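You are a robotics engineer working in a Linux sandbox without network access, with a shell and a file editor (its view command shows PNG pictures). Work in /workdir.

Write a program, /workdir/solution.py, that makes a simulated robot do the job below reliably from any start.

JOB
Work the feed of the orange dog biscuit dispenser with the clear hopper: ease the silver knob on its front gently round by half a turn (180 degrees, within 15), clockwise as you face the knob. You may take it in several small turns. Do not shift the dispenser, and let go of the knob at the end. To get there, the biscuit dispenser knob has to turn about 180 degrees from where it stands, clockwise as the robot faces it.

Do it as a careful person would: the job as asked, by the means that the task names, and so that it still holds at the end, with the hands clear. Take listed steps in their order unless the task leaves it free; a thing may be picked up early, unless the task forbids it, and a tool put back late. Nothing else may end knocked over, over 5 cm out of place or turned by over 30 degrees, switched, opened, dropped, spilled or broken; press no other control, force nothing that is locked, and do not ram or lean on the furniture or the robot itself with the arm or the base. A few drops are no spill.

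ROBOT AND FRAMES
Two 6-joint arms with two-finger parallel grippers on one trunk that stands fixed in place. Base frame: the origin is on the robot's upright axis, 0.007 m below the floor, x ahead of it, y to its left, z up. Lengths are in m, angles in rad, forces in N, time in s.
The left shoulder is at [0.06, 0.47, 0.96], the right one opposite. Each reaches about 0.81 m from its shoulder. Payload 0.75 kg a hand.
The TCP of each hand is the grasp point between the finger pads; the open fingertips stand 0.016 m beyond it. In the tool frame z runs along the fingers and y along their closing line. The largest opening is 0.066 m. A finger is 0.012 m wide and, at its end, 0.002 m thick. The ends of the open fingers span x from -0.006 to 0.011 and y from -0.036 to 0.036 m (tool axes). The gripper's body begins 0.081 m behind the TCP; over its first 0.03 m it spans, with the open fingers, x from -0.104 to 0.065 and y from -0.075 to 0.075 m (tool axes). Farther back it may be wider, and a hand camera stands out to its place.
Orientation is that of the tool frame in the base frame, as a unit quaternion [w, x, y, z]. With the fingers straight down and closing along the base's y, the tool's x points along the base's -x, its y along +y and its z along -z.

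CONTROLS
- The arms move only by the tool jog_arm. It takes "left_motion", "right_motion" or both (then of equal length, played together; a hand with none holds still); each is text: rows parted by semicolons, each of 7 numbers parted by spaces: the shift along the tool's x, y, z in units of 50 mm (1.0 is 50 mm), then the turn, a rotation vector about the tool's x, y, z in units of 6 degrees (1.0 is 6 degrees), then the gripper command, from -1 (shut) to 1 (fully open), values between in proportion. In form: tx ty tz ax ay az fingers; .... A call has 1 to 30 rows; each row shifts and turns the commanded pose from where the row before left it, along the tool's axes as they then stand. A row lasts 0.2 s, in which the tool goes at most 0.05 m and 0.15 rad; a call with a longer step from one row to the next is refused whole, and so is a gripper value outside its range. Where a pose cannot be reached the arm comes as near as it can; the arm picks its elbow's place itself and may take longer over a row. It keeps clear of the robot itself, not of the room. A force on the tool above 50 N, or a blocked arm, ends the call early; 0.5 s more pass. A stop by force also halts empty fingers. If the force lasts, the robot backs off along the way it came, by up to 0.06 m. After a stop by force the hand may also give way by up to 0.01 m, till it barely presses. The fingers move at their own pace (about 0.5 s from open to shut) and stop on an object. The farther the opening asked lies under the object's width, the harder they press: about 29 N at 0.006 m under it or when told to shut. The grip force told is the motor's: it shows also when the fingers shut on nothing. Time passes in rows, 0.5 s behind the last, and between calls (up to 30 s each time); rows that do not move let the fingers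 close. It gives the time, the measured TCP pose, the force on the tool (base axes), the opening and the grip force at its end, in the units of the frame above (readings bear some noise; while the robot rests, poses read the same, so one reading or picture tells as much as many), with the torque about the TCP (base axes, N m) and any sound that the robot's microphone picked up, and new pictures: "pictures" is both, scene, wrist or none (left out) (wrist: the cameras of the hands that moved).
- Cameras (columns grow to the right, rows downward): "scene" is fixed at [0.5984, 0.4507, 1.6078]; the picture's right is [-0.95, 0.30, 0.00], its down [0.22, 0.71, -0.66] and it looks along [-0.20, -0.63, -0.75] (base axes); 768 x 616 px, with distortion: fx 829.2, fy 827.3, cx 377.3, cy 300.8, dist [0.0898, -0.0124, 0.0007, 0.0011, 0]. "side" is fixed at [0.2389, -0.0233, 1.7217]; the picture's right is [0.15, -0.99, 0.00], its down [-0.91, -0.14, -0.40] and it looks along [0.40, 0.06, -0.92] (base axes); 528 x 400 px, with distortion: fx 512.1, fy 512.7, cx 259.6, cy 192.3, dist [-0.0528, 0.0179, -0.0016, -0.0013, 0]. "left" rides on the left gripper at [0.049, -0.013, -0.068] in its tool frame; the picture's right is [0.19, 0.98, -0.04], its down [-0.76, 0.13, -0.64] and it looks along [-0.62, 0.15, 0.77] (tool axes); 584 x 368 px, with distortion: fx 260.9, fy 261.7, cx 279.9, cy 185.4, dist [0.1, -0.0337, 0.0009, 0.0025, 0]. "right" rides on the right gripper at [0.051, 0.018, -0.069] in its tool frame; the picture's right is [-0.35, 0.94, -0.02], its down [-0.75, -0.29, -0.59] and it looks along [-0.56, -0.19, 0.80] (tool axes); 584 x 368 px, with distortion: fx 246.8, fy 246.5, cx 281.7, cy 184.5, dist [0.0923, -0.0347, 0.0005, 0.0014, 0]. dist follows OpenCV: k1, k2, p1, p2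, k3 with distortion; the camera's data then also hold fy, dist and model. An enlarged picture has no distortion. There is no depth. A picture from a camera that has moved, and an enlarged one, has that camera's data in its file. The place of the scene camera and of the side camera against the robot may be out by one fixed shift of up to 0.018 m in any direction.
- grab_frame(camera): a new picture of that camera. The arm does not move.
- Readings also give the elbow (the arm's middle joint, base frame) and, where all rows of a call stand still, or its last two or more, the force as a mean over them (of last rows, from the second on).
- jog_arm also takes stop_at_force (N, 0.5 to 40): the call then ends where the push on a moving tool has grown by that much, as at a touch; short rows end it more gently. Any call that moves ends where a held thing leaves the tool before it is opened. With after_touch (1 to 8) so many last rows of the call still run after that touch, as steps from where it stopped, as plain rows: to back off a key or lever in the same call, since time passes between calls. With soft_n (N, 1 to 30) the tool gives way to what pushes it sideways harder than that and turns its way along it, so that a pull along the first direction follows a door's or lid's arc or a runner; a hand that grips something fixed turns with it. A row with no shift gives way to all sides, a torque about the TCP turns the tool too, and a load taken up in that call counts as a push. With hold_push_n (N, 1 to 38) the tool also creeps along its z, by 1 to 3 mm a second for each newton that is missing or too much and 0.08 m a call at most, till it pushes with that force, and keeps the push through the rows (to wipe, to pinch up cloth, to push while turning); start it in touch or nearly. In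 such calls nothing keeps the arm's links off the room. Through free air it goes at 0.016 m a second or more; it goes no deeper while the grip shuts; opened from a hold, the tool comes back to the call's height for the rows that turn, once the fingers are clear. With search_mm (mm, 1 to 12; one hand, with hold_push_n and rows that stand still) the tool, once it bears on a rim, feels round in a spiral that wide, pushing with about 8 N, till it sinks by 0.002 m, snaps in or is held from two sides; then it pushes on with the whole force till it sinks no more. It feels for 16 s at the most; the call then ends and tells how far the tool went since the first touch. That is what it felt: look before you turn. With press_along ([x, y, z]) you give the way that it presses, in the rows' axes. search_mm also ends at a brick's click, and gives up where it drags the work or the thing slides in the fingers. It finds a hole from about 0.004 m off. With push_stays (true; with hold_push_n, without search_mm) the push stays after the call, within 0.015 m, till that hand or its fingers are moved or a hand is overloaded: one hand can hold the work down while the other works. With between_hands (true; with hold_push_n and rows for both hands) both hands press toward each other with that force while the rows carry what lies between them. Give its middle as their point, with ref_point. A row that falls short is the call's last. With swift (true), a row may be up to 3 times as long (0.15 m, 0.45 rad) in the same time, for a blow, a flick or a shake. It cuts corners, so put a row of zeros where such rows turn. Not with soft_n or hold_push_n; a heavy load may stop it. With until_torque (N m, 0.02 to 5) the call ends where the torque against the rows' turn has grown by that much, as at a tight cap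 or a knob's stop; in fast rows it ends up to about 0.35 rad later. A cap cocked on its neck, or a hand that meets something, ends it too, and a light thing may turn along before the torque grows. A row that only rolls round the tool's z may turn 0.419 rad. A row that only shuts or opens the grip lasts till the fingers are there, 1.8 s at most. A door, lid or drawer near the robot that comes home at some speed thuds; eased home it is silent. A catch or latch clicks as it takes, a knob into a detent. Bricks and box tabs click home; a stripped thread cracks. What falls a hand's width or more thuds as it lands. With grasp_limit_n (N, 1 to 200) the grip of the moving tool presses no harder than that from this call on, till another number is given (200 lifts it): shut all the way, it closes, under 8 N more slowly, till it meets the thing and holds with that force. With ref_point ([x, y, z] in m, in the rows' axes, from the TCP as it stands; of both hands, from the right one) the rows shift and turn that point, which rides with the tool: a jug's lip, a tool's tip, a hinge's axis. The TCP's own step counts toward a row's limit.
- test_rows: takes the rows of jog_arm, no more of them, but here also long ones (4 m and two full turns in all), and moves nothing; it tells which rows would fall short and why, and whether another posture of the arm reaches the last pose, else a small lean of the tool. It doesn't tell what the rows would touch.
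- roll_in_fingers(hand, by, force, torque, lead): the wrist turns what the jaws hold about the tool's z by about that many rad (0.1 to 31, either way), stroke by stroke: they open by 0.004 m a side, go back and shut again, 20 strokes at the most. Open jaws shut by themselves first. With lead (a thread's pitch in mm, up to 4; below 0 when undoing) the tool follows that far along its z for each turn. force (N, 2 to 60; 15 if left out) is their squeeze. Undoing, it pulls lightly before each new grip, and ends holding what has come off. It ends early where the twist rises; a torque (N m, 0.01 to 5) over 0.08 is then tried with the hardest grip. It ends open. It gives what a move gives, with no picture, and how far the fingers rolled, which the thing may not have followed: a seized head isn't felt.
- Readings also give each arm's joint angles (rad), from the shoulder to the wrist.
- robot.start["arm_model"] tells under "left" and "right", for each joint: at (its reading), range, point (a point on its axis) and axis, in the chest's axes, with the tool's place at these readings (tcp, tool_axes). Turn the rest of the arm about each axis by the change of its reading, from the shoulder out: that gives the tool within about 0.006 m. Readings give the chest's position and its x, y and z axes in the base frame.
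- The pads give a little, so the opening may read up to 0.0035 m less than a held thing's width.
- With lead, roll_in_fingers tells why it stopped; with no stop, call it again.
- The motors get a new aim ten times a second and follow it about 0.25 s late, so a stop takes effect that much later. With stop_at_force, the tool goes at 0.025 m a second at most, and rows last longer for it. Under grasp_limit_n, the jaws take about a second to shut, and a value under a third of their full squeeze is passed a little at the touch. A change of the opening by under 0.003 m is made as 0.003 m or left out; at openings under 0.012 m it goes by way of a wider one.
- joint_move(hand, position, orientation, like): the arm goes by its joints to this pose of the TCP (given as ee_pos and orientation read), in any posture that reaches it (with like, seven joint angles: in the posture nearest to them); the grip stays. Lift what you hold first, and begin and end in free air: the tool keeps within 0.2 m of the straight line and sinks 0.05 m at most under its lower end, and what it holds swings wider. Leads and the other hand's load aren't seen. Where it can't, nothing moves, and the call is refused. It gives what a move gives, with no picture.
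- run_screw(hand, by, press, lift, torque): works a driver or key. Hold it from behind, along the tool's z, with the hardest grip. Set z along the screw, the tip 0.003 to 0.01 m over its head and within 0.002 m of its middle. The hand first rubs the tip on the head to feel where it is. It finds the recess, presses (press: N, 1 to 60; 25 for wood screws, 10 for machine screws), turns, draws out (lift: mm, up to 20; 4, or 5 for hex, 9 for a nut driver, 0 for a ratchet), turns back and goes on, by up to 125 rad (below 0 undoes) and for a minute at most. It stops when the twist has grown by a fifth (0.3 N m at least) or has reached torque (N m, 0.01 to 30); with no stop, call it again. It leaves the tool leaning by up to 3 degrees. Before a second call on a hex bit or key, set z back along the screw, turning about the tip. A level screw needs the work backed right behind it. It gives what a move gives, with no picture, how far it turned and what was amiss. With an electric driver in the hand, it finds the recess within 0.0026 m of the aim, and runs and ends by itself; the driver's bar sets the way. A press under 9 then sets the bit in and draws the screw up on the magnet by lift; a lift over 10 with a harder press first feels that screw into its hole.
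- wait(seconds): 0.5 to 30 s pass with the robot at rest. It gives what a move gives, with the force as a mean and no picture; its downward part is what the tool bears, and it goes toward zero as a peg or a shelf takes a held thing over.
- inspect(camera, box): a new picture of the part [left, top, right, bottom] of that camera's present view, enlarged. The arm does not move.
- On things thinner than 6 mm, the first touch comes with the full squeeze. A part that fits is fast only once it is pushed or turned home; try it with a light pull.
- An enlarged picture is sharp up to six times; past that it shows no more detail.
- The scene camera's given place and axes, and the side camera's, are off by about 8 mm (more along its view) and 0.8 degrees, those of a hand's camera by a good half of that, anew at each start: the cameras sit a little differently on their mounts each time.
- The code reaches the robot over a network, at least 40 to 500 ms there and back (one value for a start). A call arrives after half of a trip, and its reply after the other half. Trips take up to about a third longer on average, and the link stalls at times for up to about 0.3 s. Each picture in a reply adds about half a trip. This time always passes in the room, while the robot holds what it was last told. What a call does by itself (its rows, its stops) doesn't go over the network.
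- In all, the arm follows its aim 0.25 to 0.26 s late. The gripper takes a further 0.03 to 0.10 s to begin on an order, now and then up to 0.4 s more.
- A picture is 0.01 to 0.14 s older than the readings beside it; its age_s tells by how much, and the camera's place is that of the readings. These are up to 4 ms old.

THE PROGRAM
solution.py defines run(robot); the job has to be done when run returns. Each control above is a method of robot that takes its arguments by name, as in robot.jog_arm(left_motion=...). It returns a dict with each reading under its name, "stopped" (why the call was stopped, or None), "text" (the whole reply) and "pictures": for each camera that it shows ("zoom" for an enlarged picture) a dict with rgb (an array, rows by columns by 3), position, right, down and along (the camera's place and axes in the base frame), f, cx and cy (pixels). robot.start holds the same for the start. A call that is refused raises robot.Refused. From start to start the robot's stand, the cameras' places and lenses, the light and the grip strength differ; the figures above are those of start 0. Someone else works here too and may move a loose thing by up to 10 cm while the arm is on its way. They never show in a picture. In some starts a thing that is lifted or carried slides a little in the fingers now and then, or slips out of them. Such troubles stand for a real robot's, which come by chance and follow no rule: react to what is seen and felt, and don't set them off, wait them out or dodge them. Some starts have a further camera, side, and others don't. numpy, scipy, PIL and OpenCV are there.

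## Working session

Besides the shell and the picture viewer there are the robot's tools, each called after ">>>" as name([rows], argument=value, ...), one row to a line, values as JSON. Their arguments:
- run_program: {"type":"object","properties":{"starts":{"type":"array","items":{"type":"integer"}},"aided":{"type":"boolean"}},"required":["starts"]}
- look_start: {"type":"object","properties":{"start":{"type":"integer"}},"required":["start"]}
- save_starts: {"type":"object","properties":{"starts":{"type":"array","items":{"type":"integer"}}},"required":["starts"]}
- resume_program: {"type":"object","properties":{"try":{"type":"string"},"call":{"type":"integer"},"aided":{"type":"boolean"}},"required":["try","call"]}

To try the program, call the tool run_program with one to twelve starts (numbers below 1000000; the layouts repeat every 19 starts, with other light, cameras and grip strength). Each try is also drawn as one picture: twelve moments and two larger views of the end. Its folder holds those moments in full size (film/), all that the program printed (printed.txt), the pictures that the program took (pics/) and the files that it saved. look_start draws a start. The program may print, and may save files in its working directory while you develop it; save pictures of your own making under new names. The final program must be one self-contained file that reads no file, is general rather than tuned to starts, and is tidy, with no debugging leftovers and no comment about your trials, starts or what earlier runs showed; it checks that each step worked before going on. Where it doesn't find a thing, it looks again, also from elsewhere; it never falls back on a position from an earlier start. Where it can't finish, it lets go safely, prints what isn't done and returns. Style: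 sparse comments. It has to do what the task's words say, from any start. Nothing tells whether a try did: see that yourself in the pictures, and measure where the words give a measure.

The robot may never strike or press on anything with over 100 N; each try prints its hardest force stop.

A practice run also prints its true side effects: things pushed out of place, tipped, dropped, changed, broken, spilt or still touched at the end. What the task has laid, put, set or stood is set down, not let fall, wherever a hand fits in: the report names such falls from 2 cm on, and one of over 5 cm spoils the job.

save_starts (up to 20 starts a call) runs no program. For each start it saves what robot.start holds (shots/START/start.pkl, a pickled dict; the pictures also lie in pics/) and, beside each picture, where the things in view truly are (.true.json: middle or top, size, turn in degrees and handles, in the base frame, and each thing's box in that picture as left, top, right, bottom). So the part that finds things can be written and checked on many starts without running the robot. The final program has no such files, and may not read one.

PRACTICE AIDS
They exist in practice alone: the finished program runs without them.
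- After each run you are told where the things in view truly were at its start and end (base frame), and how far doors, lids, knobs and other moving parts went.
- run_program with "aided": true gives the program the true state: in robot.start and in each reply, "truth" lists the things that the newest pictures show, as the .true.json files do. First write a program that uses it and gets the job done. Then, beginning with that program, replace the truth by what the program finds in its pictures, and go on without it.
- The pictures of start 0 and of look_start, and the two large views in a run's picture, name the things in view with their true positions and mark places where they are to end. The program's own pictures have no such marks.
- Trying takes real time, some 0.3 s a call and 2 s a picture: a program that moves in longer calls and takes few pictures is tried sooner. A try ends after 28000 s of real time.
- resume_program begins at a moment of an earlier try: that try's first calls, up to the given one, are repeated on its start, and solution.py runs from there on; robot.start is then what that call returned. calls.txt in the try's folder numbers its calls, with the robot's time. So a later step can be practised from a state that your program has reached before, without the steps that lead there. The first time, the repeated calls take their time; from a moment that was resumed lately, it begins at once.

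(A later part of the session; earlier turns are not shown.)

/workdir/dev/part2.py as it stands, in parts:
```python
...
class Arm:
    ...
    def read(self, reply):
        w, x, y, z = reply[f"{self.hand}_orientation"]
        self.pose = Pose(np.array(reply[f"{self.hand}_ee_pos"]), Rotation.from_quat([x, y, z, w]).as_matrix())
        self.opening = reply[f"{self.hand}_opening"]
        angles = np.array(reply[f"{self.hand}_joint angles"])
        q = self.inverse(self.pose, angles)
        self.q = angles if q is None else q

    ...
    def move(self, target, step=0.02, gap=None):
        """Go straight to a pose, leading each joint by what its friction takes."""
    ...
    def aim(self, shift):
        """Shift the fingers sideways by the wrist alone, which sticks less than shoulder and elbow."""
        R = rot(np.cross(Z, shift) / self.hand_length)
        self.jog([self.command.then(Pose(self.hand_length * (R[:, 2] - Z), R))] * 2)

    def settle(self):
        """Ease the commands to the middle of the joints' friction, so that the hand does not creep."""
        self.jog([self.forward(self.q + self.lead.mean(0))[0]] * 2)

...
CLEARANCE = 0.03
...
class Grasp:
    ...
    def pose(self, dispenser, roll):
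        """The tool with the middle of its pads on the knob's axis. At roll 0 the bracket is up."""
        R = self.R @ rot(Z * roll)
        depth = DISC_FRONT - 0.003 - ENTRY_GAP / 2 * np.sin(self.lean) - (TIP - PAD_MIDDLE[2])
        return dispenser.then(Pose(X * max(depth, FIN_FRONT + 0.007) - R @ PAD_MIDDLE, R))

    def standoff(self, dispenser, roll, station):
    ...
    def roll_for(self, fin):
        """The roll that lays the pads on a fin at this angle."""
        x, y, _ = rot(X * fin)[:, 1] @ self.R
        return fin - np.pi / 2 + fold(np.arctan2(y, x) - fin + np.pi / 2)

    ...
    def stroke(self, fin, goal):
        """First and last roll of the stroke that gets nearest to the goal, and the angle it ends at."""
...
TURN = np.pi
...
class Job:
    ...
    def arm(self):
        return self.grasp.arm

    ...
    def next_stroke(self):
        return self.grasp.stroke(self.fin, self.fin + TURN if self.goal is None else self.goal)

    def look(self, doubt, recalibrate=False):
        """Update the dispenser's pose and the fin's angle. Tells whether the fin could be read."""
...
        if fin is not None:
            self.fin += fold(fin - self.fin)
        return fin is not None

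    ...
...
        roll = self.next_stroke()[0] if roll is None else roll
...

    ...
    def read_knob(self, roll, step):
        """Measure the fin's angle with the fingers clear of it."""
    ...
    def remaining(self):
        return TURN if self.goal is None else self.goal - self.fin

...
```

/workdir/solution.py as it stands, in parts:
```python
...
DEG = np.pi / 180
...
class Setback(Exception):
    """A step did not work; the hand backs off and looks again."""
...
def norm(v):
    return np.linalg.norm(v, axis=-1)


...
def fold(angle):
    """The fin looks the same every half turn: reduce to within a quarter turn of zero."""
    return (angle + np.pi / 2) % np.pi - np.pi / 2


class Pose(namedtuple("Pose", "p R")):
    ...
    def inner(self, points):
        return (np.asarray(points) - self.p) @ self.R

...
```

```bash
cd /workdir/dev && cat -n part2.py; cat dbg.py; cat x_pre.py; cat build.sh; cat moved.py; cat rep.py
```

```text
     1	
     2	
     3	# ---------------------------------------------------------------- arm
     4	
     5	TWIST, BEND, ROLL = 4, 5, 6
     6	REACH = 0.80
     7	JOINT_MARGIN = np.array([0.02, 0.02, 0.02, 0.05, 0.05, 0.05, 0.08])
     8	WIDE_OPEN = 0.066
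     9	POINTING_DOWN = rot(Y * np.pi)
    10	
    11	
    12	class Arm:
    13	    def __init__(self, robot, hand):
    14	        self.robot, self.hand, self.side = robot, hand, 1 if hand == "left" else -1
    15	        model = robot.start["arm_model"][hand]
    16	        chest = Pose(np.array(robot.start["chest position"]), np.array(robot.start["chest axes"]).T)
    17	        self.home = np.array(model["at"])
    18	        self.axes, self.points = np.array(model["axis"]) @ chest.R.T, chest.outer(model["point"])
    19	        self.home_pose = Pose(chest.outer(model["tcp"]), rot(rotvec(chest.R @ np.array(model["tool_axes"]).T)))
    20	        margin = np.where(norm(self.axes) > 0, JOINT_MARGIN, -np.pi)
    21	        self.low, self.high = np.array(model["range"]).T + [margin, -margin]
    22	        self.shoulder = self.points[1]
    23	        self.hand_length = norm(self.home_pose.p - self.points[BEND])
    24	        self.easy_reach = 0.57
    25	        # How far each joint's command must lead it, going down and going up; updated at every move.
    26	        self.usual_lead = np.array([[-3, -42, 0, -17, -8, -10, -8], [3, -4, 0, 1, 8, 3, 8]]) / 1000
    27	        self.lead = self.usual_lead.copy()
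    28	        self.read(robot.start)
    29	        self.command, self.gap = self.pose, WIDE_OPEN
    30	        self.finger_views = [self.tool_view(robot.start["pictures"][hand])]
    31	        self.fingers = Pose(np.zeros(3), np.eye(3))
    32	
    33	    def forward(self, q):
    34	        """Tool pose and Jacobian at the joint angles q."""
    35	        link, axes, points = Pose(np.zeros(3), np.eye(3)), [], []
    36	        for axis, point, R in zip(self.axes, self.points, rot(self.axes * (q - self.home)[:, None])):
    37	            axes.append(link.R @ axis)
    38	            points.append(link.outer(point))
    39	            link = link.then(Pose(point - R @ point, R))
    40	        tool = link.then(self.home_pose)
    41	        return tool, np.vstack([np.cross(axes, tool.p - np.array(points)).T, np.array(axes).T])
    42	
    43	    def inverse(self, pose, q):
    44	        """Joint angles near q for a pose, regardless of the joints' ranges, or None."""
    45	        scale = np.repeat([1, 0.2], 3)
    46	        for _ in range(50):
    47	            tool, J = self.forward(q)
    48	            error, J = scale * np.r_[pose.p - tool.p, rotvec(pose.R @ tool.R.T)], scale[:, None] * J
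    49	            if norm(error) < 2e-5:
    50	                return q
    51	            step = J.T @ np.linalg.solve(J @ J.T + 1e-5 * np.eye(6), error)
    52	            q = q + step * 0.3 / max(0.3, abs(step).max())
    53	        return None
    54	
    55	    def follow(self, poses, q):
    56	        """Joint angles along a path, the roll cut to its range; None if another joint can't follow."""
    57	        path = []
    58	        for pose in poses:
    59	            q = self.inverse(pose, q)
    60	            if q is None or ((q < self.low) | (q > self.high))[:ROLL].any():
    61	                return None
    62	            path.append(np.clip(q, self.low, self.high))
    63	        return np.array(path)
    64	
    65	    def roll_room(self, q):
    66	        """How far the tool can roll either way from the posture q."""
    67	        sense = np.sign(self.axes[ROLL] @ self.home_pose.R[:, 2])
    68	        return np.sort(sense * (np.array([self.low[ROLL], self.high[ROLL]]) - q[ROLL]))
    69	
    70	    def read(self, reply):
    71	        w, x, y, z = reply[f"{self.hand}_orientation"]
    72	        self.pose = Pose(np.array(reply[f"{self.hand}_ee_pos"]), Rotation.from_quat([x, y, z, w]).as_matrix())
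    73	        self.opening = reply[f"{self.hand}_opening"]
    74	        angles = np.array(reply[f"{self.hand}_joint angles"])
    75	        q = self.inverse(self.pose, angles)
    76	        self.q = angles if q is None else q
    77	
    78	    def jog(self, poses, gap=None, **options):
    79	        """Command these poses, one after the other."""
    80	        self.gap = self.gap if gap is None else gap
    81	        path, rows = [self.command], []
    82	        for pose in poses:
    83	            path += path[-1].line_to(pose, 0.04)[1:]
    84	        for step in map(Pose.to, path, path[1:]):
    85	            row = [*step.p / 0.05, *rotvec(step.R) / (6 * DEG), 2 * self.gap / WIDE_OPEN - 1]
    86	            rows.append(" ".join(f"{value:.5f}" for value in row))
    87	        for first in range(0, len(rows), 30):
    88	            last = min(first + 30, len(rows))
    89	            reply = self.robot.jog_arm(**{f"{self.hand}_motion": "; ".join(rows[first:last])}, **options)
    90	            self.read(reply)
    91	            self.command = path[last]
    92	            if reply["stopped"] or "out of reach" in reply["text"]:
    93	                self.command = self.pose
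    94	                raise Setback(f"a move fell short ({reply['stopped'] or 'out of reach'})")
    95	
    96	    def grip(self, gap, **options):
    97	        self.jog([self.command] * 3, gap, **options)
    98	
    99	    def move(self, target, step=0.02, gap=None):
   100	        """Go straight to a pose, leading each joint by what its friction takes."""
   101	        path = self.follow(self.pose.line_to(target, step), self.q)
   102	        if path is None:
   103	            self.easy_reach -= 0.01
   104	            raise Setback("the pose is out of the arm's reach")
   105	        held = self.inverse(self.command, self.q)
   106	        lead = np.zeros(7) if held is None else held - self.q
   107	        joints, rising, moved, rows = np.arange(7), np.zeros(7, int), np.zeros(7, bool), []
   108	        for before, q in zip(path, path[1:]):
   109	            moving = abs(q - before) > 0.001 / len(path)
   110	            rising, moved = np.where(moving, q > before, rising), moved | moving
   111	            lead = np.where(moving, self.lead[rising, joints], lead)
   112	            rows += [q + lead] if rows else [before + lead, q + lead]
   113	        self.jog([self.forward(q)[0] for q in rows + rows[-1:]], gap)
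   114	        lead = np.clip(rows[-1] - self.q, self.usual_lead - 0.025, self.usual_lead + 0.025)
   115	        self.lead[rising, joints] += 0.5 * moved * (lead - self.lead)[rising, joints]
   116	
   117	    def aim(self, shift):
   118	        """Shift the fingers sideways by the wrist alone, which sticks less than shoulder and elbow."""
   119	        R = rot(np.cross(Z, shift) / self.hand_length)
   120	        self.jog([self.command.then(Pose(self.hand_length * (R[:, 2] - Z), R))] * 2)
   121	
   122	    def settle(self):
   123	        """Ease the commands to the middle of the joints' friction, so that the hand does not creep."""
   124	        self.jog([self.forward(self.q + self.lead.mean(0))[0]] * 2)
   125	
   126	    def roll(self, angle, step):
   127	        count = int(np.clip(np.ceil(abs(angle) / step), 1, 29))
   128	        turns = [*np.arange(1, count + 1) * angle / count, angle]
   129	        self.jog([Pose(self.command.p, self.command.R @ rot(Z * turn)) for turn in turns])
   130	
   131	    def travel(self, q, splits=2):
   132	        """Change to the posture q through free air."""
   133	        pose = self.forward(q)[0]
   134	        x, y, z, w = Rotation.from_matrix(pose.R).as_quat().tolist()
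   135	        try:
   136	            reply = self.robot.joint_move(hand=self.hand, position=pose.p.tolist(),
   137	                                          orientation=[w, x, y, z], like=q.tolist())
   138	        except self.robot.Refused:
   139	            if not splits:
   140	                raise
   141	            self.travel((self.q + q) / 2, splits - 1)
   142	            self.travel(q, splits - 1)
   143	            return
   144	        self.read(reply)
   145	        arrived = not reply["stopped"] and abs(self.q - q).max() < 0.3
   146	        self.command = pose if arrived else self.pose
   147	        if not arrived:
   148	            raise Setback("the arm did not reach its posture")
   149	
   150	    def stand_at(self, position, R=POINTING_DOWN):
   151	        q = self.inverse(Pose(np.multiply(position, [1, self.side, 1]), R), self.home)
   152	        if q is None:
   153	            raise Setback("the pose is out of the arm's reach")
   154	        if abs(q - self.q).max() > 0.08:
   155	            self.travel(q)
   156	
   157	    def park(self):
   158	        self.stand_at([0.21, 0.33, 1.16])
   159	
   160	    def tool_view(self, picture):
   161	        view = View(picture, opening=self.opening)
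   162	        view.pose = self.pose.to(view.pose)
   163	        return view
   164	
   165	    def picture(self):
   166	        return self.robot.grab_frame(camera=self.hand)["pictures"][self.hand]
   167	
   168	    def view(self, picture=None, recalibrate=False):
   169	        """The hand camera's view, its place corrected by where it shows the fingers."""
   170	        picture = picture or self.picture()
   171	        if recalibrate:
   172	            self.finger_views = self.finger_views[-3:] + [self.tool_view(picture)]
   173	            self.fingers = calibrate(self.finger_views)
   174	        view = View(picture, self.pose, self.opening)
   175	        view.pose = self.pose.then(self.fingers.to(self.pose.to(view.pose)))
   176	        return view
   177	
   178	
   179	# ---------------------------------------------------------------- grasp planning
   180	
   181	ENTRY_GAP = 0.036
   182	PAD_MIDDLE = np.array([0, 0, 0.009])
   183	ROLL_ROOM = 112 * DEG   # any farther and the camera bracket nears the bench
   184	SKEW_ALLOWED = 18 * DEG  # closing fingers bring the fin round by this much
   185	CLEARANCE = 0.03
   186	
   187	# A place to look from: back from the grasp, steeper, with this much of the housing beside the knob in view.
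   188	Station = namedtuple("Station", "back rise span")
   189	NEAR, FAR, HOVER = Station(0.06, 2 * DEG, 0.03), Station(0.11, 10 * DEG, 0.05), Station(0.18, 25 * DEG, 0.11)
   190	
   191	
   192	class Grasp:
   193	    """A way to take the fin: the arm, the hand's lean against the knob's axis, the posture."""
   194	
   195	    def __init__(self, arm, swing, pitch, q=None):
   196	        self.arm, self.swing, self.pitch, self.q = arm, swing, pitch, q
   197	        self.lean = np.hypot(swing, pitch)
   198	        self.R = rot(Y * pitch + Z * swing) @ rot(Y * np.pi / 2)
   199	
   200	    def pose(self, dispenser, roll):
   201	        """The tool with the middle of its pads on the knob's axis. At roll 0 the bracket is up."""
   202	        R = self.R @ rot(Z * roll)
   203	        depth = DISC_FRONT - 0.003 - ENTRY_GAP / 2 * np.sin(self.lean) - (TIP - PAD_MIDDLE[2])
   204	        return dispenser.then(Pose(X * max(depth, FIN_FRONT + 0.007) - R @ PAD_MIDDLE, R))
   205	
   206	    def standoff(self, dispenser, roll, station):
   207	        p, R = Grasp(self.arm, self.swing, self.pitch + station.rise).pose(dispenser, roll)
   208	        camera = self.arm.finger_views[0]
   209	        for shift in np.arange(0, 0.7 * station.back, 0.004):
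   210	            tool = Pose(p + R @ [shift, 0, -station.back], R)
   211	            if camera.project(tool.inner(dispenser.p) + X * station.span)[1] > 8:
   212	                break
   213	        return tool
   214	
   215	    def roll_for(self, fin):
   216	        """The roll that lays the pads on a fin at this angle."""
   217	        x, y, _ = rot(X * fin)[:, 1] @ self.R
   218	        return fin - np.pi / 2 + fold(np.arctan2(y, x) - fin + np.pi / 2)
   219	
   220	    def roll_range(self):
   221	        return np.clip(self.arm.roll_room(self.q), -ROLL_ROOM, ROLL_ROOM)
   222	
   223	    def stroke(self, fin, goal):
   224	        """First and last roll of the stroke that gets nearest to the goal, and the angle it ends at."""
   225	        low, high = self.roll_range()
   226	        options = []
   227	        for half_turns in range(-3, 3):
   228	            first, last = (self.roll_for(angle) + half_turns * np.pi for angle in (fin, goal))
   229	            start, end = np.clip([first, last], low, high)
   230	            if abs(start - first) <= SKEW_ALLOWED:
   231	                options.append((abs(end - last) + 0.01 * abs(start - np.pi / 2), start, end, goal + end - last))
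   232	        if not options:
   233	            raise Setback("the wrist cannot line up with the fin")
   234	        return min(options)[1:]
   235	
   236	    def way_out(self, dispenser, fin):
   237	        """Joint angles from the grasp back to the hovering pose, or None."""
   238	        roll = self.stroke(fin, fin + np.pi)[0]
   239	        poses = [self.pose(dispenser, roll)] + [self.standoff(dispenser, roll, d) for d in (NEAR, FAR, HOVER)]
   240	        return self.arm.follow(poses, self.q)
   241	
   242	    def pose_cost(self, dispenser):
   243	        """Little lean is best, but pointing down keeps the hand's body above things on the bench."""
   244	        arm = self.arm
   245	        stretch = norm(self.pose(dispenser, 0).outer(-arm.hand_length * Z) - arm.shoulder)
   246	        if stretch + arm.hand_length > REACH + 0.003:
   247	            return np.inf
   248	        angles = (np.hypot(self.swing, self.pitch - 14 * DEG) + 3 * max(0, 10 * DEG - self.pitch)
   249	                  + 2 * max(0, abs(dispenser.yaw + self.swing) - 40 * DEG))
   250	        return angles / DEG + 10 * (max(0, stretch - arm.easy_reach) / 0.02) ** 2
   251	
   252	    def posture_cost(self, dispenser, fin):
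   253	        """The wrist needs half a turn of room and some bend, the other joints some slack."""
   254	        low, high = self.roll_range()
   255	        skew = max(0, low - self.roll_for(0))
   256	        if skew > SKEW_ALLOWED - 6 * DEG or high < self.roll_for(np.pi) + 8 * DEG:
   257	            return np.inf
   258	        path = self.way_out(dispenser, fin)
   259	        if path is None:
   260	            return np.inf
   261	        bend = (path[:, BEND] * np.sign(self.q[BEND])).min()
   262	        slack = np.minimum(path - self.arm.low, self.arm.high - path)[:, :ROLL].min()
   263	        return 0.5 * skew / DEG + 100 * max(0, 0.3 - bend) + 150 * max(0, 0.1 - slack) + 0.5 * abs(self.q[TWIST])
   264	
   265	
   266	def plan(arms, dispenser, fin, posture=None):
   267	    """The best grasp; with a posture given, one that needs no flip of the wrist."""
   268	    grasps = [Grasp(*choice) for choice in product(arms, np.arange(-32, 33, 2) * DEG, np.arange(2, 29, 2) * DEG)]
   269	    best_cost, best = np.inf, None
   270	    for cost, grasp in sorted(((g.pose_cost(dispenser), g) for g in grasps), key=lambda item: item[0]):
   271	        if cost >= best_cost:
   272	            break
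   273	        q = grasp.arm.inverse(grasp.pose(dispenser, 0), grasp.arm.home if posture is None else posture)
   274	        if q is None:
   275	            continue
   276	        flipped = q.copy()
   277	        flipped[[TWIST, BEND, ROLL]] = q[TWIST] + np.pi, -q[BEND], q[ROLL] + np.pi
   278	        for angles in (q, flipped):
   279	            if posture is None or angles[BEND] * posture[BEND] > 0:
   280	                option = Grasp(grasp.arm, grasp.swing, grasp.pitch, (angles + np.pi) % (2 * np.pi) - np.pi)
   281	                total = cost + option.posture_cost(dispenser, fin)
   282	                if total < best_cost:
   283	                    best_cost, best = total, option
   284	    if best is None:
   285	        raise Setback("the knob is out of reach")
   286	    return best
   287	
   288	
   289	# ---------------------------------------------------------------- the job
   290	
   291	TURN = np.pi
   292	CLOSE_ENOUGH = 5 * DEG
   293	STEP = 30 * DEG
   294	GENTLE, FIRM = 11, 29
   295	
   296	
   297	class Job:
   298	    def __init__(self, robot):
   299	        self.robot = robot
   300	        self.arms = [Arm(robot, hand) for hand in ("left", "right")]
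   301	        self.fixed_cameras = [c for c in ("scene", "side") if c in robot.start["pictures"]]
   302	        self.grasp = self.dispenser = None
   303	        self.fin, self.goal, self.squeeze = 0.0, None, GENTLE
   304	
   305	    @property
   306	    def arm(self):
   307	        return self.grasp.arm
   308	
   309	    def room_views(self):
   310	        return [View(self.robot.grab_frame(camera=c)["pictures"][c]) for c in self.fixed_cameras]
   311	
   312	    def find(self, use_hands):
   313	        """Locate the dispenser with the fixed cameras, else with the hands' cameras from above."""
   314	        for arm in self.arms:
   315	            arm.park()
   316	        self.dispenser = None if use_hands else locate(self.room_views())
   317	        for heading, arm in product((-15, 20, -45), self.arms):
   318	            if self.dispenser is not None:
   319	                return
   320	            arm.stand_at([0.27, 0.14, 1.24], rot(Z * heading * arm.side * DEG) @ rot(Y * 150 * DEG))
   321	            self.dispenser = locate([arm.view()])
   322	            arm.park()
   323	        if self.dispenser is None:
   324	            raise Setback("the dispenser is not to be seen")
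   325	
   326	    def next_stroke(self):
   327	        return self.grasp.stroke(self.fin, self.fin + TURN if self.goal is None else self.goal)
   328	
   329	    def look(self, doubt, recalibrate=False):
   330	        """Update the dispenser's pose and the fin's angle. Tells whether the fin could be read."""
   331	        self.dispenser, fin = sight(self.arm.view(recalibrate=recalibrate), self.dispenser, doubt, self.fin)
   332	        if fin is not None:
   333	            self.fin += fold(fin - self.fin)
   334	        return fin is not None
   335	
   336	    def watch(self):
   337	        """Follow the held fin's angle as far as the fingers leave it in view."""
   338	        dispenser = self.dispenser
   339	        with suppress(Setback):
   340	            self.look(0.006)
   341	        self.dispenser = Pose(self.dispenser.p, dispenser.R)
   342	
   343	    def stand_off(self, station, roll=None, **options):
   344	        roll = self.next_stroke()[0] if roll is None else roll
   345	        self.arm.move(self.grasp.standoff(self.dispenser, roll, station), **options)
   346	
   347	    def replan(self):
   348	        self.grasp = plan([self.arm], self.dispenser, self.fin, self.grasp.q)
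   349	
   350	    def approach(self):
   351	        way = min((self.dispenser.p - arm.shoulder for arm in self.arms), key=norm)
   352	        in_reach = Pose(self.dispenser.p - unit(way) * np.clip(norm(way) - REACH, 0, 0.06), self.dispenser.R)
   353	        self.grasp = plan(self.arms, in_reach, self.fin)
   354	        self.arm.travel(self.grasp.way_out(in_reach, self.fin)[-1])
   355	        self.look(0.06, recalibrate=True)
   356	        self.stand_off(FAR)
   357	        self.look(0.02, recalibrate=True)
   358	        self.replan()
   359	        self.read_knob(self.next_stroke()[0], step=0.015)
   360	
   361	    def read_knob(self, roll, step):
   362	        """Measure the fin's angle with the fingers clear of it."""
   363	        for station in (NEAR, FAR):
   364	            self.stand_off(station, roll, step=step, gap=ENTRY_GAP)
   365	            if self.look(0.016, recalibrate=True):
   366	                self.goal = self.fin + TURN if self.goal is None else self.goal
   367	                return
   368	        raise Setback("the knob's angle cannot be read")
   369	
   370	    def miss(self, roll):
   371	        """The way from the pads to their place on the fin, in the tool's axes."""
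   372	        return self.arm.pose.inner(self.grasp.pose(self.dispenser, roll).outer(PAD_MIDDLE)) - PAD_MIDDLE
   373	
   374	    def enter(self, roll):
   375	        """Bring the open fingers around the fin, centred on the knob's axis."""
   376	        for _ in range(3):
   377	            p, R = self.grasp.pose(self.dispenser, roll)
   378	            self.arm.move(Pose(p - CLEARANCE * R[:, 2], R), step=0.008)
   379	            self.look(0.012)
   380	            if norm(self.miss(roll)[:2]) < 0.006:
   381	                break
   382	        else:
   383	            raise Setback("the hand does not line up with the knob")
   384	        for tolerance in np.linspace(0.001, 0.003, 7):
   385	            miss = self.miss(roll)
   386	            if abs(miss[2]) > 0.003:
   387	                self.arm.move(self.grasp.pose(self.dispenser, roll), step=0.004)
   388	                self.arm.settle()
   389	            elif norm(miss[:2]) > tolerance:
   390	                self.arm.aim(miss)
   391	            else:
   392	                return
   393	            self.look(0.006)
   394	        raise Setback("the fingers do not centre on the knob")
   395	
   396	    def check_hold(self, place):
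   397	        if not 0.006 < self.arm.opening < 0.025:
   398	            raise Setback("the fin is not between the fingers")
   399	        if norm(self.dispenser.p - place) > 0.007:
   400	            raise Setback("the dispenser seems to move with the hand")
   401	
   402	    def turn(self):
   403	        """One stroke: take the fin, roll until it is seen at the goal, let go and measure again."""
   404	        self.replan()
   405	        arm, roll = self.arm, self.next_stroke()[0]
   406	        self.enter(roll)
   407	        place = self.dispenser.p
   408	        arm.grip(0.0, grasp_limit_n=self.squeeze)
   409	        self.check_hold(place)
   410	        low, high = np.clip(roll + arm.roll_room(arm.q), -ROLL_ROOM, ROLL_ROOM)
   411	        for _ in range(10):
   412	            step = np.clip(self.remaining(), max(low - roll, -STEP), min(high - roll, STEP))
   413	            if step * np.sign(self.remaining()) < 2 * DEG:
   414	                break
   415	            arm.roll(step, 4 * DEG)
   416	            roll, self.fin = roll + step, self.fin + step
   417	            self.watch()
   418	            lag = fold(roll - self.grasp.roll_for(self.fin)) * np.sign(step)
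   419	            if (lag > 14 * DEG or arm.opening > 0.018) and self.squeeze < FIRM:
   420	                self.squeeze += 6
   421	                arm.grip(0.0, grasp_limit_n=self.squeeze)
   422	            self.check_hold(place)
   423	        arm.grip(ENTRY_GAP)
   424	        arm.move(arm.pose.then(Pose(-CLEARANCE * Z, np.eye(3))), step=0.005)
   425	        self.read_knob(roll, step=0.01)
   426	
   427	    def back_off(self):
   428	        """Let go, draw the fingers straight out and rise clear of the bench."""
   429	        if self.grasp is None:
   430	            return
   431	        arm = self.arm
   432	        if arm.opening < ENTRY_GAP - 0.004:
   433	            arm.grip(ENTRY_GAP)
   434	        clear = -self.dispenser.inner(arm.pose.p)[0]
   435	        if clear < 0.07:
   436	            arm.move(arm.pose.then(Pose((clear - 0.08) * Z, np.eye(3))), step=0.005)
   437	        rise = self.dispenser.p[2] + 0.13 - arm.pose.p[2]
   438	        if rise > 0.03:
   439	            arm.move(Pose(arm.pose.outer(-0.07 * Z) + rise * Z, arm.pose.R), gap=WIDE_OPEN)
   440	        self.grasp = None
   441	
   442	    def remaining(self):
   443	        return TURN if self.goal is None else self.goal - self.fin
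   444	
   445	    def attempt(self, use_hands):
   446	        self.back_off()
   447	        self.find(use_hands)
   448	        self.approach()
   449	        for _ in range(5):
   450	            if abs(self.remaining()) < CLOSE_ENOUGH:
   451	                return
   452	            self.turn()
   453	        raise Setback("the knob does not follow the fingers")
   454	
   455	
   456	def run(robot):
   457	    job = Job(robot)
   458	    trouble = None
   459	    for use_hands in (False, False, True, False, True):
   460	        try:
   461	            job.attempt(use_hands)
   462	            trouble = None
   463	            break
   464	        except (Setback, robot.Refused) as setback:
   465	            trouble = setback
   466	            print(f"Starting over: {setback}.")
   467	    try:
   468	        job.back_off()
   469	    except (Setback, robot.Refused) as setback:
   470	        print(f"The hand could not withdraw fully: {setback}.")
   471	    turned = (TURN - job.remaining()) / DEG
   472	    if trouble is None:
   473	        print(f"Done: the knob is turned {turned:.0f} degrees clockwise and released.")
   474	    else:
   475	        print(f"Not done: the knob is turned about {turned:.0f} of 180 degrees; {trouble}.")


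# ---- practice logging
import pickle as _pk
np.set_printoptions(precision=1, suppress=True, linewidth=200)
_LOG=[]; _TXT=[]; _S=[]; _C=[]
def _p(*a): _TXT.append(' '.join(str(x) for x in a))
class _Proxy:
    def __init__(s, r): s._r=r; s.start=r.start; s.Refused=r.Refused; _LOG.append(('start',{},None,r.start))
    def __getattr__(s, n):
        def f(**k):
            r=getattr(s._r,n)(**k); _LOG.append((f'{len(_LOG)}',k,n,r))
            if n!='grab_frame':
                h=k.get('hand') or ('left' if 'left_motion' in k else 'right')
                kn=[t for t in r.get('truth',[]) if 'knob' in t['name']]
                _p(f"  #{len(_LOG)-1} {n} {h} t={r['t']} F",np.array(r[h+'_ft_force']),'o',r[h+'_opening'],r[h+'_gripper_force'],r['stopped'] or '',[l for l in r['text'].split('\n') if 'reach' in l or 'sound' in l] or '',(kn[0]['now'],kn[0]['pivot']) if kn else '')
            return r
        return f
_sight,_cal,_plan,_move,_run,_loc=sight,calibrate,plan,Arm.move,run,locate
def sight(view,guess,doubt,*a,**k):
    _S.append([len(_LOG)-1,tuple(view.pose),tuple(view.tool),view.opening,tuple(guess),doubt,None])
    p,f=_sight(view,guess,doubt,*a,**k); _S[-1][-1]=(tuple(p),f)
    _p(f'sight#{len(_LOG)-1}',p.p*1000,'d',(p.p-guess.p)*1000,'rot',rotvec(p.R)/DEG,'fin',None if f is None else round(f/DEG,1),'pad',p.inner(view.tool.outer(PAD_MIDDLE))*1000); return p,f
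def calibrate(v):
    p=_cal(v); _p('calib',p.p*1000,rotvec(p.R)/DEG); return p
def locate(v):
    p=_loc(v); _p('locate',None if p is None else (p.p*1000,round(p.yaw/DEG,1))); return p
def plan(*a,**k):
    g=_plan(*a,**k); _p('plan',g.arm.hand,round(g.swing/DEG),round(g.pitch/DEG),np.round(g.q,2).tolist(),g.roll_range()/DEG); return g
def _mv(s,t,*a,**k):
    _move(s,t,*a,**k); _p('move err',(s.pose.p-t.p)*1000,rotvec(s.pose.R@t.R.T)/DEG,np.round(s.lead*1000).astype(int)[:,[0,1,3,4,5]].T.tolist())
Arm.move=_mv
def run(robot):
    try: _run(_Proxy(robot))
    finally:
        _pk.dump(_LOG,open('log.pkl','wb')); _pk.dump(_S,open('sights.pkl','wb')); open('dbg.txt','w').write('\n'.join(_TXT)+'\n')

_att=Job.attempt
def _att2(s,u):
    if not getattr(s,'pre',0):
        s.pre=1; a=[50,95,135][int(abs(s.arms[0].home[0])*1e5)%3]; print('pre-turn',a)
        s.goal=a*DEG; _att(s,u); print('pre-turned',s.fin/DEG); s.back_off(); s.goal=None; s.fin=0.0; s.fixed_cameras=['scene']
    _att(s,u)
Job.attempt=_att2
cd /workdir/dev; cat part1.py part2.py > sol.py; cat sol.py dbg.py "$@" > ../solution.py
import sys,re,numpy as np
for d in sys.argv[1:]:
    t=open(d+'/dbg.txt').read().split('\n'); prev=None; print('==',d); k=0
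    for i,l in enumerate(t):
        m=re.search(r'\((-?[\d.]+), (\[.*\])\)$',l)
        if m:
            p=np.array(eval(m[2]))
            if prev is not None and np.linalg.norm(p-prev)>0.0025:
                for x in t[i-(9 if k==0 else 0):i+(5 if k==0 else 1)]:
                    if not x.startswith(('calib',)): print(re.sub(' +',' ',x)[:128 if not x.startswith('move') else 45])
                k+=1
            prev=p
import sys,re,glob,os
for d in sys.argv[1:]:
    t=open(d+'/dbg.txt').read().split('\n'); print('==',d)
    for l in t:
        if l.startswith(('plan','locate')): print(l)
        elif l.startswith('sight'):
            m=re.match(r'(sight#\d+) (\[.*?\]) d (\[.*?\]) rot (\[.*?\]) fin (\S+) pad (\[.*?\])',l); print(re.sub(' +',' ',' '.join([m[1],m[2],m[4],'fin',m[5],'pad',m[6],'|',last])))
        elif l.startswith('  #'):
            last=l[l.index(' o '):]
            if re.search('reach|sound|left the|force|block',l): print(l[:260])
```

```bash
cd /workdir/dev && ls ../runs | tail -14; python3 rep.py $(ls -d ../runs/013* | head -3) | cut -c1-170
```

```text
012_start111
012_start112
012_start96
013_start101
013_start102
013_start104
013_start111
013_start113
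013_start96
014_start11
014_start12
014_start2
014_start3
014_start4
== ../runs/013_start101
locate (array([659.4,  48.6, 982.7]), np.float64(40.0))
plan right -10 14 [0.78, 0.97, 0.0, 0.76, -1.22, 0.27, 1.25] [-112.    98.8]
sight#6 [655.3 46.7 959.5] [-2.6 0. 39.4] fin 1.0 pad [-165.6 -44.6 126.4] | o 0.066 0.0 
sight#8 [654.4 54.2 967.6] [-1.7 -0.4 40.2] fin 0.0 pad [-120.4 12.1 34.7] | o 0.066 0.0 
plan right -10 16 [0.79, 0.99, 0.0, 0.74, -1.16, 0.3, 1.16] [-112.   103.9]
sight#10 [651.1 53.1 969. ] [-1.2 -0.2 39.8] fin -0.5 pad [-71.7 10.8 17.3] | o 0.036 0.0 
plan right -10 16 [0.8, 0.97, 0.0, 0.78, -1.2, 0.3, 1.22] [-112.   100.7]
sight#12 [650.9 53.3 968.4] [-0.7 -0.5 39.7] fin -1.0 pad [-48. 1.3 11. ] | o 0.036 0.0 
sight#15 [651.6 53.6 966.3] [-0.7 -0.8 39.8] fin -1.0 pad [-20.3 0.8 0.8] | o 0.036 0.0 
sight#18 [652. 55.2 966.3] [-0.8 -1.4 40.7] fin 47.0 pad [-21.2 0.2 0.8] | o 0.0109 14.0 
sight#20 [652.4 54.7 966.2] [-1.3 -0.5 40.3] fin -90.0 pad [-21. 0.6 0.6] | o 0.0116 11.4 
sight#22 [652.2 55.5 967. ] [-1.3 -0.3 39.6] fin -47.0 pad [-21.1 -0.1 0.1] | o 0.0139 10.2 
sight#24 [651.1 55.3 966.8] [-0.8 -0.4 39.5] fin -3.5 pad [-20.7 0. 0.2] | o 0.0135 8.6 
sight#26 [650.7 55.5 967. ] [-0.8 -0.6 39.5] fin -1.5 pad [-20.6 -0.4 0.1] | o 0.0132 9.0 
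sight#30 [651.3 56.6 969.6] [-1.7 -1.7 40.6] fin 1.5 pad [-75.3 11.2 13.1] | o 0.036 0.0 
== ../runs/013_start102
locate (array([528.5,  10.7, 970.8]), np.float64(-7.6))
plan left 0 14 [1.04, 0.66, 0.0, 1.38, 1.49, -0.88, -1.15] [-112.   104.5]
sight#6 [540. -1.5 967.8] [ 2.7 1.6 -7.2] fin 2.0 pad [-175.4 -30.8 104.4] | o 0.0659 0.0 
sight#8 [530. -3.5 968.1] [ 2.5 -1. -9.3] fin 0.5 pad [-106.8 -0.6 49.9] | o 0.0659 0.0 
plan left 0 14 [1.05, 0.7, 0.0, 1.33, 1.48, -0.87, -1.2] [-112.   101.6]
sight#10 [528. -4.2 966.1] [ 2.8 -0.9 -9.1] fin 0.5 pad [-73.3 0.2 17.8] | o 0.0359 0.1 
plan left 0 14 [1.06, 0.71, 0.0, 1.33, 1.49, -0.88, -1.21] [-112.   101.4]
locate (array([528.1,  10.8, 971.3]), np.float64(-7.6))
plan left 0 14 [1.04, 0.66, 0.0, 1.39, 1.5, -0.88, -1.15] [-112.   104.5]
sight#19 [540.3 -2. 968. ] [ 2.6 1.6 -7.1] fin 2.0 pad [-176. -30. 103.6] | o 0.0659 0.0 
sight#21 [530.2 -3.8 967.9] [ 2.3 -0.9 -9.3] fin 0.5 pad [-107.8 0.3 47.6] | o 0.0659 0.0 
plan left 0 14 [1.05, 0.7, 0.0, 1.33, 1.48, -0.87, -1.2] [-112.   101.7]
sight#23 [528.4 -3.8 966.2] [ 2.9 -1. -9.1] fin 0.5 pad [-73.7 0.7 18.2] | o 0.0359 0.1 
plan left 0 14 [1.05, 0.71, 0.0, 1.33, 1.49, -0.88, -1.2] [-112.   101.4]
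sight#25 [527.8 -3.7 965.6] [ 3. -0.9 -9.2] fin 0.0 pad [-45.7 -1.1 7.2] | o 0.0359 0.1 
sight#28 [527.7 -3.1 965.3] [ 3.1 -0.9 -9. ] fin 1.5 pad [-16.3 -0.5 1. ] | o 0.0359 0.1 
sight#31 [527.6 -2.7 965.7] [ 3.1 -1. -9.3] fin 41.0 pad [-16.5 -1.3 -0.5] | o 0.0121 11.1 
sight#33 [527.6 -3. 965.5] [ 3. -0.5 -9.5] fin None pad [-16.3 -0.5 -0.7] | o 0.0101 13.3 
sight#35 [527.8 -2.6 965.4] [ 2.9 -0.4 -9.4] fin None pad [-16.1 0.3 -0.1] | o 0.0117 12.2 
sight#37 [527. -2.2 965.5] [ 2.7 -0.5 -9.3] fin -1.0 pad [-15.4 0.1 0.4] | o 0.0129 11.9 
sight#41 [527.5 -3.8 965.3] [ 3. -0.2 -9.6] fin 0.5 pad [-77.2 0.6 16.7] | o 0.0359 0.0 
== ../runs/013_start104
locate (array([712.8, -32.7, 981.5]), np.float64(-5.8))
plan right 24 10 [0.71, 0.98, 0.0, 0.79, 1.53, -0.38, -1.42] [-89. 112.]
sight#6 [705.9 -59.9 960. ] [-0.7 2.7 -6.2] fin 0.5 pad [-125.5 -111.9 94.9] | o 0.0659 0.1 
sight#8 [719.1 -67.5 971.9] [-0.3 1. -8.2] fin 0.0 pad [-119.2 -52. 26.6] | o 0.0659 0.1 
plan right 18 10 [0.7, 0.97, 0.0, 0.82, 1.56, -0.52, -1.42] [-89. 112.]
sight#10 [713.9 -68.5 973.1] [-0.2 0.7 -9.4] fin 0.0 pad [-70.3 -18.8 11.8] | o 0.0359 0.0 
plan right 16 10 [0.72, 0.98, 0.0, 0.8, 1.58, -0.59, -1.43] [-88.3 112. ]
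sight#12 [713.3 -66.8 971.8] [-0.2 0.8 -9.2] fin 0.0 pad [-46.4 -11.1 3.9] | o 0.0359 0.1 
sight#15 [713.7 -64.3 970.7] [-0.2 0.8 -8.7] fin 1.0 pad [-17.5 -1.2 -1.3] | o 0.0359 0.1 
sight#17 [713.8 -64.1 970.5] [-0.4 0.7 -8.4] fin 0.5 pad [-17.5 -1.2 1.2] | o 0.0359 0.0 
sight#19 [713.8 -64.1 970.7] [-0.5 0.6 -8.3] fin 1.0 pad [-17.8 -0. 0.8] | o 0.0359 0.1 
sight#22 [713.9 -63.9 970.9] [-0.2 0.9 -8.8] fin 45.5 pad [-17.7 0. 0.9] | o 0.014 12.9 
sight#24 [713.6 -64.4 971.3] [-0.4 0.9 -8.9] fin 87.5 pad [-17.5 -0.3 -0.5] | o 0.0133 8.7 
sight#26 [713.4 -64.6 970.6] [-0.3 1. -8.9] fin -49.5 pad [-17.2 -0. 0.2] | o 0.0109 9.2 
sight#28 [713.1 -64.4 970.9] [-0.5 1.4 -8.7] fin -6.0 pad [-16.8 -0.2 -0.4] | o 0.0129 11.6 
sight#30 [713.1 -64.3 971.3] [-0.1 0.6 -9. ] fin 7.5 pad [-16.8 -0.2 -0.3] | o 0.0129 12.4 
sight#32 [713.1 -64.3 971. ] [-0.6 1.2 -8.7] fin 2.5 pad [-16.6 -0.4 0.2] | o 0.0117 9.1 
sight#34 [712.9 -63.8 970.9] [-0.6 1.1 -8.7] fin -1.0 pad [-16.5 -1. 0.3] | o 0.0117 8.0 
sight#38 [713.4 -68.6 972.9] [-0.4 -0.2 -9.4] fin 0.0 pad [-77.2 -13.9 7.5] | o 0.0359 0.1 
```

```bash
cd /workdir/dev && cat ../runs/013_start102/printed.txt; sed -n 18,30p ../runs/013_start102/dbg.txt | cut -c1-200; sed -n 10,16p ../runs/013_start102/calls.txt | cut -c1-250; grep -h "Starting over" ../runs/01[0-4]*/printed.txt | sort | uniq -c
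```

```text
Starting over: the hand camera does not show the knob where it was expected.
Done: the knob is turned 180 degrees clockwise and released.
  #11 jog_arm left t=25.2 F [-9.5 17.   1.8] o 0.0359 0.1   
move err [-0.3 -0.3  0.1] [-0.2  0.2 -0.2] [[-2, 3], [-42, -5], [-18, 4], [-9, 8], [-10, -1]]
  #13 jog_arm left t=28.8 F [  8.8 -18.9  -5.5] o 0.0359 0.0   
move err [-0.3  1.7 -3.3] [0.1 0.5 0.6] [[-2, 3], [-44, -5], [-18, 4], [-9, 1], [-7, -1]]
  #14 jog_arm left t=31.8 F [ 1.   1.9 -9.7] o 0.0659 0.1   
move err [0.1 1.8 2. ] [-0.1  0.3  0.1] [[-2, 4], [-40, -5], [-18, 4], [-9, -4], [-8, -1]]
  #15 joint_move left t=36.4 F [ 7.9 -7.1  8.3] o 0.0659 0.1   
locate (array([528.1,  10.8, 971.3]), np.float64(-7.6))
plan left 0 14 [1.04, 0.66, 0.0, 1.39, 1.5, -0.88, -1.15] [-112.   104.5]
  #18 joint_move left t=46.5 F [-6.5 23.5 -8.3] o 0.0659 0.0   
calib [-4.   1.3 -4.4] [ 0.  -0.3 -0.4]
sight#19 [540.3  -2.  968. ] d [ 12.2 -12.8  -3.3] rot [ 2.6  1.6 -7.1] fin 2.0 pad [-176.   -30.   103.6]
  #20 jog_arm left t=51.2 F [ 1.2 -5.1  4.9] o 0.0659 0.0   
10 22.3 s grab_frame
11 25.2 s jog_arm
12 25.8 s grab_frame
13 28.8 s jog_arm
14 31.8 s jog_arm
15 36.4 s joint_move
16 36.9 s grab_frame
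      1 Starting over: a move was refused (row 2 steps farther than a row can; nothing moved).
      3 Starting over: a move was refused (row 3 steps farther than a row can; nothing moved).
      2 Starting over: the fingers do not centre on the knob.
     13 Starting over: the hand camera does not show the knob where it was expected.
      5 Starting over: the knob does not follow the fingers.
      6 Starting over: the pose is out of the arm's reach.
```

```bash
cd /workdir/dev && cat > recede.py <<'E'
import sys,re,numpy as np
def arr(s): return np.array([float(x) for x in s.strip('[]').split()])
for d in sys.argv[1:]:
    try: t=open(d+'/dbg.txt').read().split('\n')
    except: continue
    front=None; out=[]
    for l in t:
        m=re.match(r'(sight#\d+) (\[.*?\]) d (\[.*?\]) rot (\[.*?\]) fin (\S+) pad (\[.*?\])',l)
        if not m: continue
        p,r,pad=arr(m[2]),arr(m[4]),arr(m[6])
        if -60<pad[0]<-35: front=p
        elif pad[0]>=-35 and front is not None:
            y=np.radians(r[2]); out.append(round(float((p-front)@[np.cos(y),np.sin(y),0]),1)); out.append('(%.0f)'%pad[0]); front=None
    print(d[-14:],*out)
E
python3 recede.py ../runs/01[0-4]*
```

```text
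ns/010_start16 0.7 (-19) 0.8 (-20)
uns/010_start6 1.4 (-19)
uns/010_start8 -1.0 (-16)
uns/010_start9 -0.6 (-16)
s/011_start100 -1.3 (-17)
s/011_start109 1.5 (-21)
s/011_start110
s/011_start111 0.3 (-18) 0.1 (-19)
ns/011_start95 0.8 (-18)
ns/011_start96 -0.6 (-18)
s/012_start102 -0.2 (-17)
s/012_start105 0.2 (-19)
s/012_start110 0.4 (-17)
s/012_start111 0.8 (-20)
s/012_start112 -0.3 (-16)
ns/012_start96
s/013_start101 0.7 (-20)
s/013_start102 -0.2 (-16)
s/013_start104 0.0 (-18)
s/013_start111 0.4 (-19)
s/013_start113 0.1 (-18)
ns/013_start96 -0.5 (-17)
ns/014_start11 -0.0 (-16) 0.5 (-17) 0.9 (-18) 0.5 (-16) 0.7 (-17) 0.9 (-16) 0.3 (-16)
ns/014_start12 -0.3 (-18) -0.1 (-18) -0.6 (-18) -0.2 (-16) -0.4 (-17) 2.1 (-18) 0.1 (-14) -0.1 (-18) 5.4 (-22) 0.5 (-16) 0.4 (-15) 0.3 (-16) 0.2 (-17) 0.1 (-17) -0.1 (-16) 10.0 (-30) -0.2 (-20)
uns/014_start2 0.5 (-18) 0.2 (-16) 10.4 (-31) 0.4 (-16) 0.2 (-16)
uns/014_start3 -0.5 (-17) -0.5 (-16) 10.7 (-30) -0.1 (-15) -0.4 (-16) 11.3 (-31) -0.1 (-16)
uns/014_start4 0.4 (-17) 0.2 (-18) 0.5 (-18) 0.5 (-18) -0.5 (-18) 0.6 (-20) 0.8 (-17)
```

```bash
cd /workdir/dev && python3 - <<'E'
s=open('part2.py').read()
def rep(a,b):
    global s
    assert s.count(a)==1,(a,s.count(a))
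    s=s.replace(a,b)
rep('''ROLL_ROOM = 112 * DEG   # any farther and the camera bracket nears the bench
SKEW_ALLOWED = 18 * DEG  # closing fingers bring the fin round by this much
''','''ROLL_ROOM = 112 * DEG  # any farther and the camera bracket nears the bench
SKEW_ALLOWED = 18 * DEG  # between pads and fin, where the wrist is at its stop
''')
rep('''    def roll_range(self):''','''    def roll_of(self, dispenser, tool):
        x, y, _ = tool.R[:, 0] @ dispenser.R @ self.R
        return np.arctan2(y, x)

    def roll_range(self):''')
a=s.index('    def stroke(self, fin, goal):'); b=s.index('    def way_out')
s=s[:a]+'''    def first_roll(self, fin, turn):
        """The roll to take the fin at, so that one stroke makes as much of the turn as it can."""
        first = self.roll_for(fold(fin)) + np.pi * np.arange(2)
        last = first + self.roll_for(fin + turn) - self.roll_for(fin)
        start, end = np.clip([first, last], *self.roll_range())
        skew = abs(start - first)
        if skew.min() > SKEW_ALLOWED:
            raise Setback("the wrist cannot line up with the fin")
        loss = skew + abs(end - last) + 0.01 * abs(start - np.pi / 2)
        return start[np.argmin(np.where(skew > SKEW_ALLOWED, np.inf, loss))]

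'''+s[b:]
rep('roll = self.stroke(fin, fin + np.pi)[0]','roll = self.first_roll(fin, np.pi)')
rep('''    def next_stroke(self):
        return self.grasp.stroke(self.fin, self.fin + TURN if self.goal is None else self.goal)
''','''    def remaining(self):
        return TURN if self.goal is None else self.goal - self.fin

    def first_roll(self):
        return self.grasp.first_roll(self.fin, self.remaining())

    def present_roll(self):
        return self.grasp.roll_of(self.dispenser, self.arm.pose)
''')
rep('''    def remaining(self):
        return TURN if self.goal is None else self.goal - self.fin

    def attempt''','''    def attempt''')
rep('''    def stand_off(self, station, roll=None, **options):
        roll = self.next_stroke()[0] if roll is None else roll
        self.arm.move(self.grasp.standoff(self.dispenser, roll, station), **options)
''','''    def stand_off(self, station, roll, **options):
        """A wide roll is made in halves, so that the camera bracket swings over the top."""
        now = self.present_roll()
        for stage in [roll] if abs(roll - now) < np.pi / 2 else [(now + roll) / 2, roll]:
            self.arm.move(self.grasp.standoff(self.dispenser, stage, station), **options)
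''')
rep('self.stand_off(FAR)\n','self.stand_off(FAR, self.first_roll())\n')
rep('self.read_knob(self.next_stroke()[0], step=0.015)','self.read_knob(self.first_roll(), step=0.015)')
a=s.index('    def enter(self, roll):'); b=s.index('    def check_hold')
s=s[:a]+'''    def line_up(self, roll):
        """Stand just before the knob with the gap between the fingers facing the fin."""
        if abs(roll - self.present_roll()) > 20 * DEG:
            self.read_knob(roll, step=0.015)
        for _ in range(3):
            p, R = self.grasp.pose(self.dispenser, roll)
            self.arm.move(Pose(p - CLEARANCE * R[:, 2], R), step=0.008)
            self.look(0.012)
            skew = fold(self.present_roll() - self.grasp.roll_for(self.fin))
            if norm(self.miss(roll)[:2]) < 0.006 and abs(skew) < SKEW_ALLOWED + 6 * DEG:
                return
        raise Setback("the hand does not line up with the knob")

    def enter(self, roll):
        """Bring the open fingers around the fin, centred on the knob's axis."""
        before = self.dispenser
        for tolerance in np.linspace(0.001, 0.003, 7):
            miss = self.miss(roll)
            if abs(miss[2]) > 0.003:
                self.arm.move(self.grasp.pose(self.dispenser, roll), step=0.004)
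                self.arm.settle()
            elif norm(miss[:2]) > tolerance:
                self.arm.aim(miss)
            else:
                return
            self.look(0.006)
            if before.inner(self.dispenser.p)[0] > 0.004:
                raise Setback("the dispenser seems to give way before the fingers")
        raise Setback("the fingers do not centre on the knob")

'''+s[b:]
rep('''        arm, roll = self.arm, self.next_stroke()[0]
        self.enter(roll)''','''        arm, roll = self.arm, self.first_roll()
        self.line_up(roll)
        self.enter(roll)''')
open('part2.py','w').write(s)
E
grep -n "stroke" part2.py; sh build.sh x_pre.py; python3 -c "import ast;ast.parse(open('../solution.py').read())"
```

```text
228:        """The roll to take the fin at, so that one stroke makes as much of the turn as it can."""
421:        """One stroke: take the fin, roll until it is seen at the goal, let go and measure again."""
```

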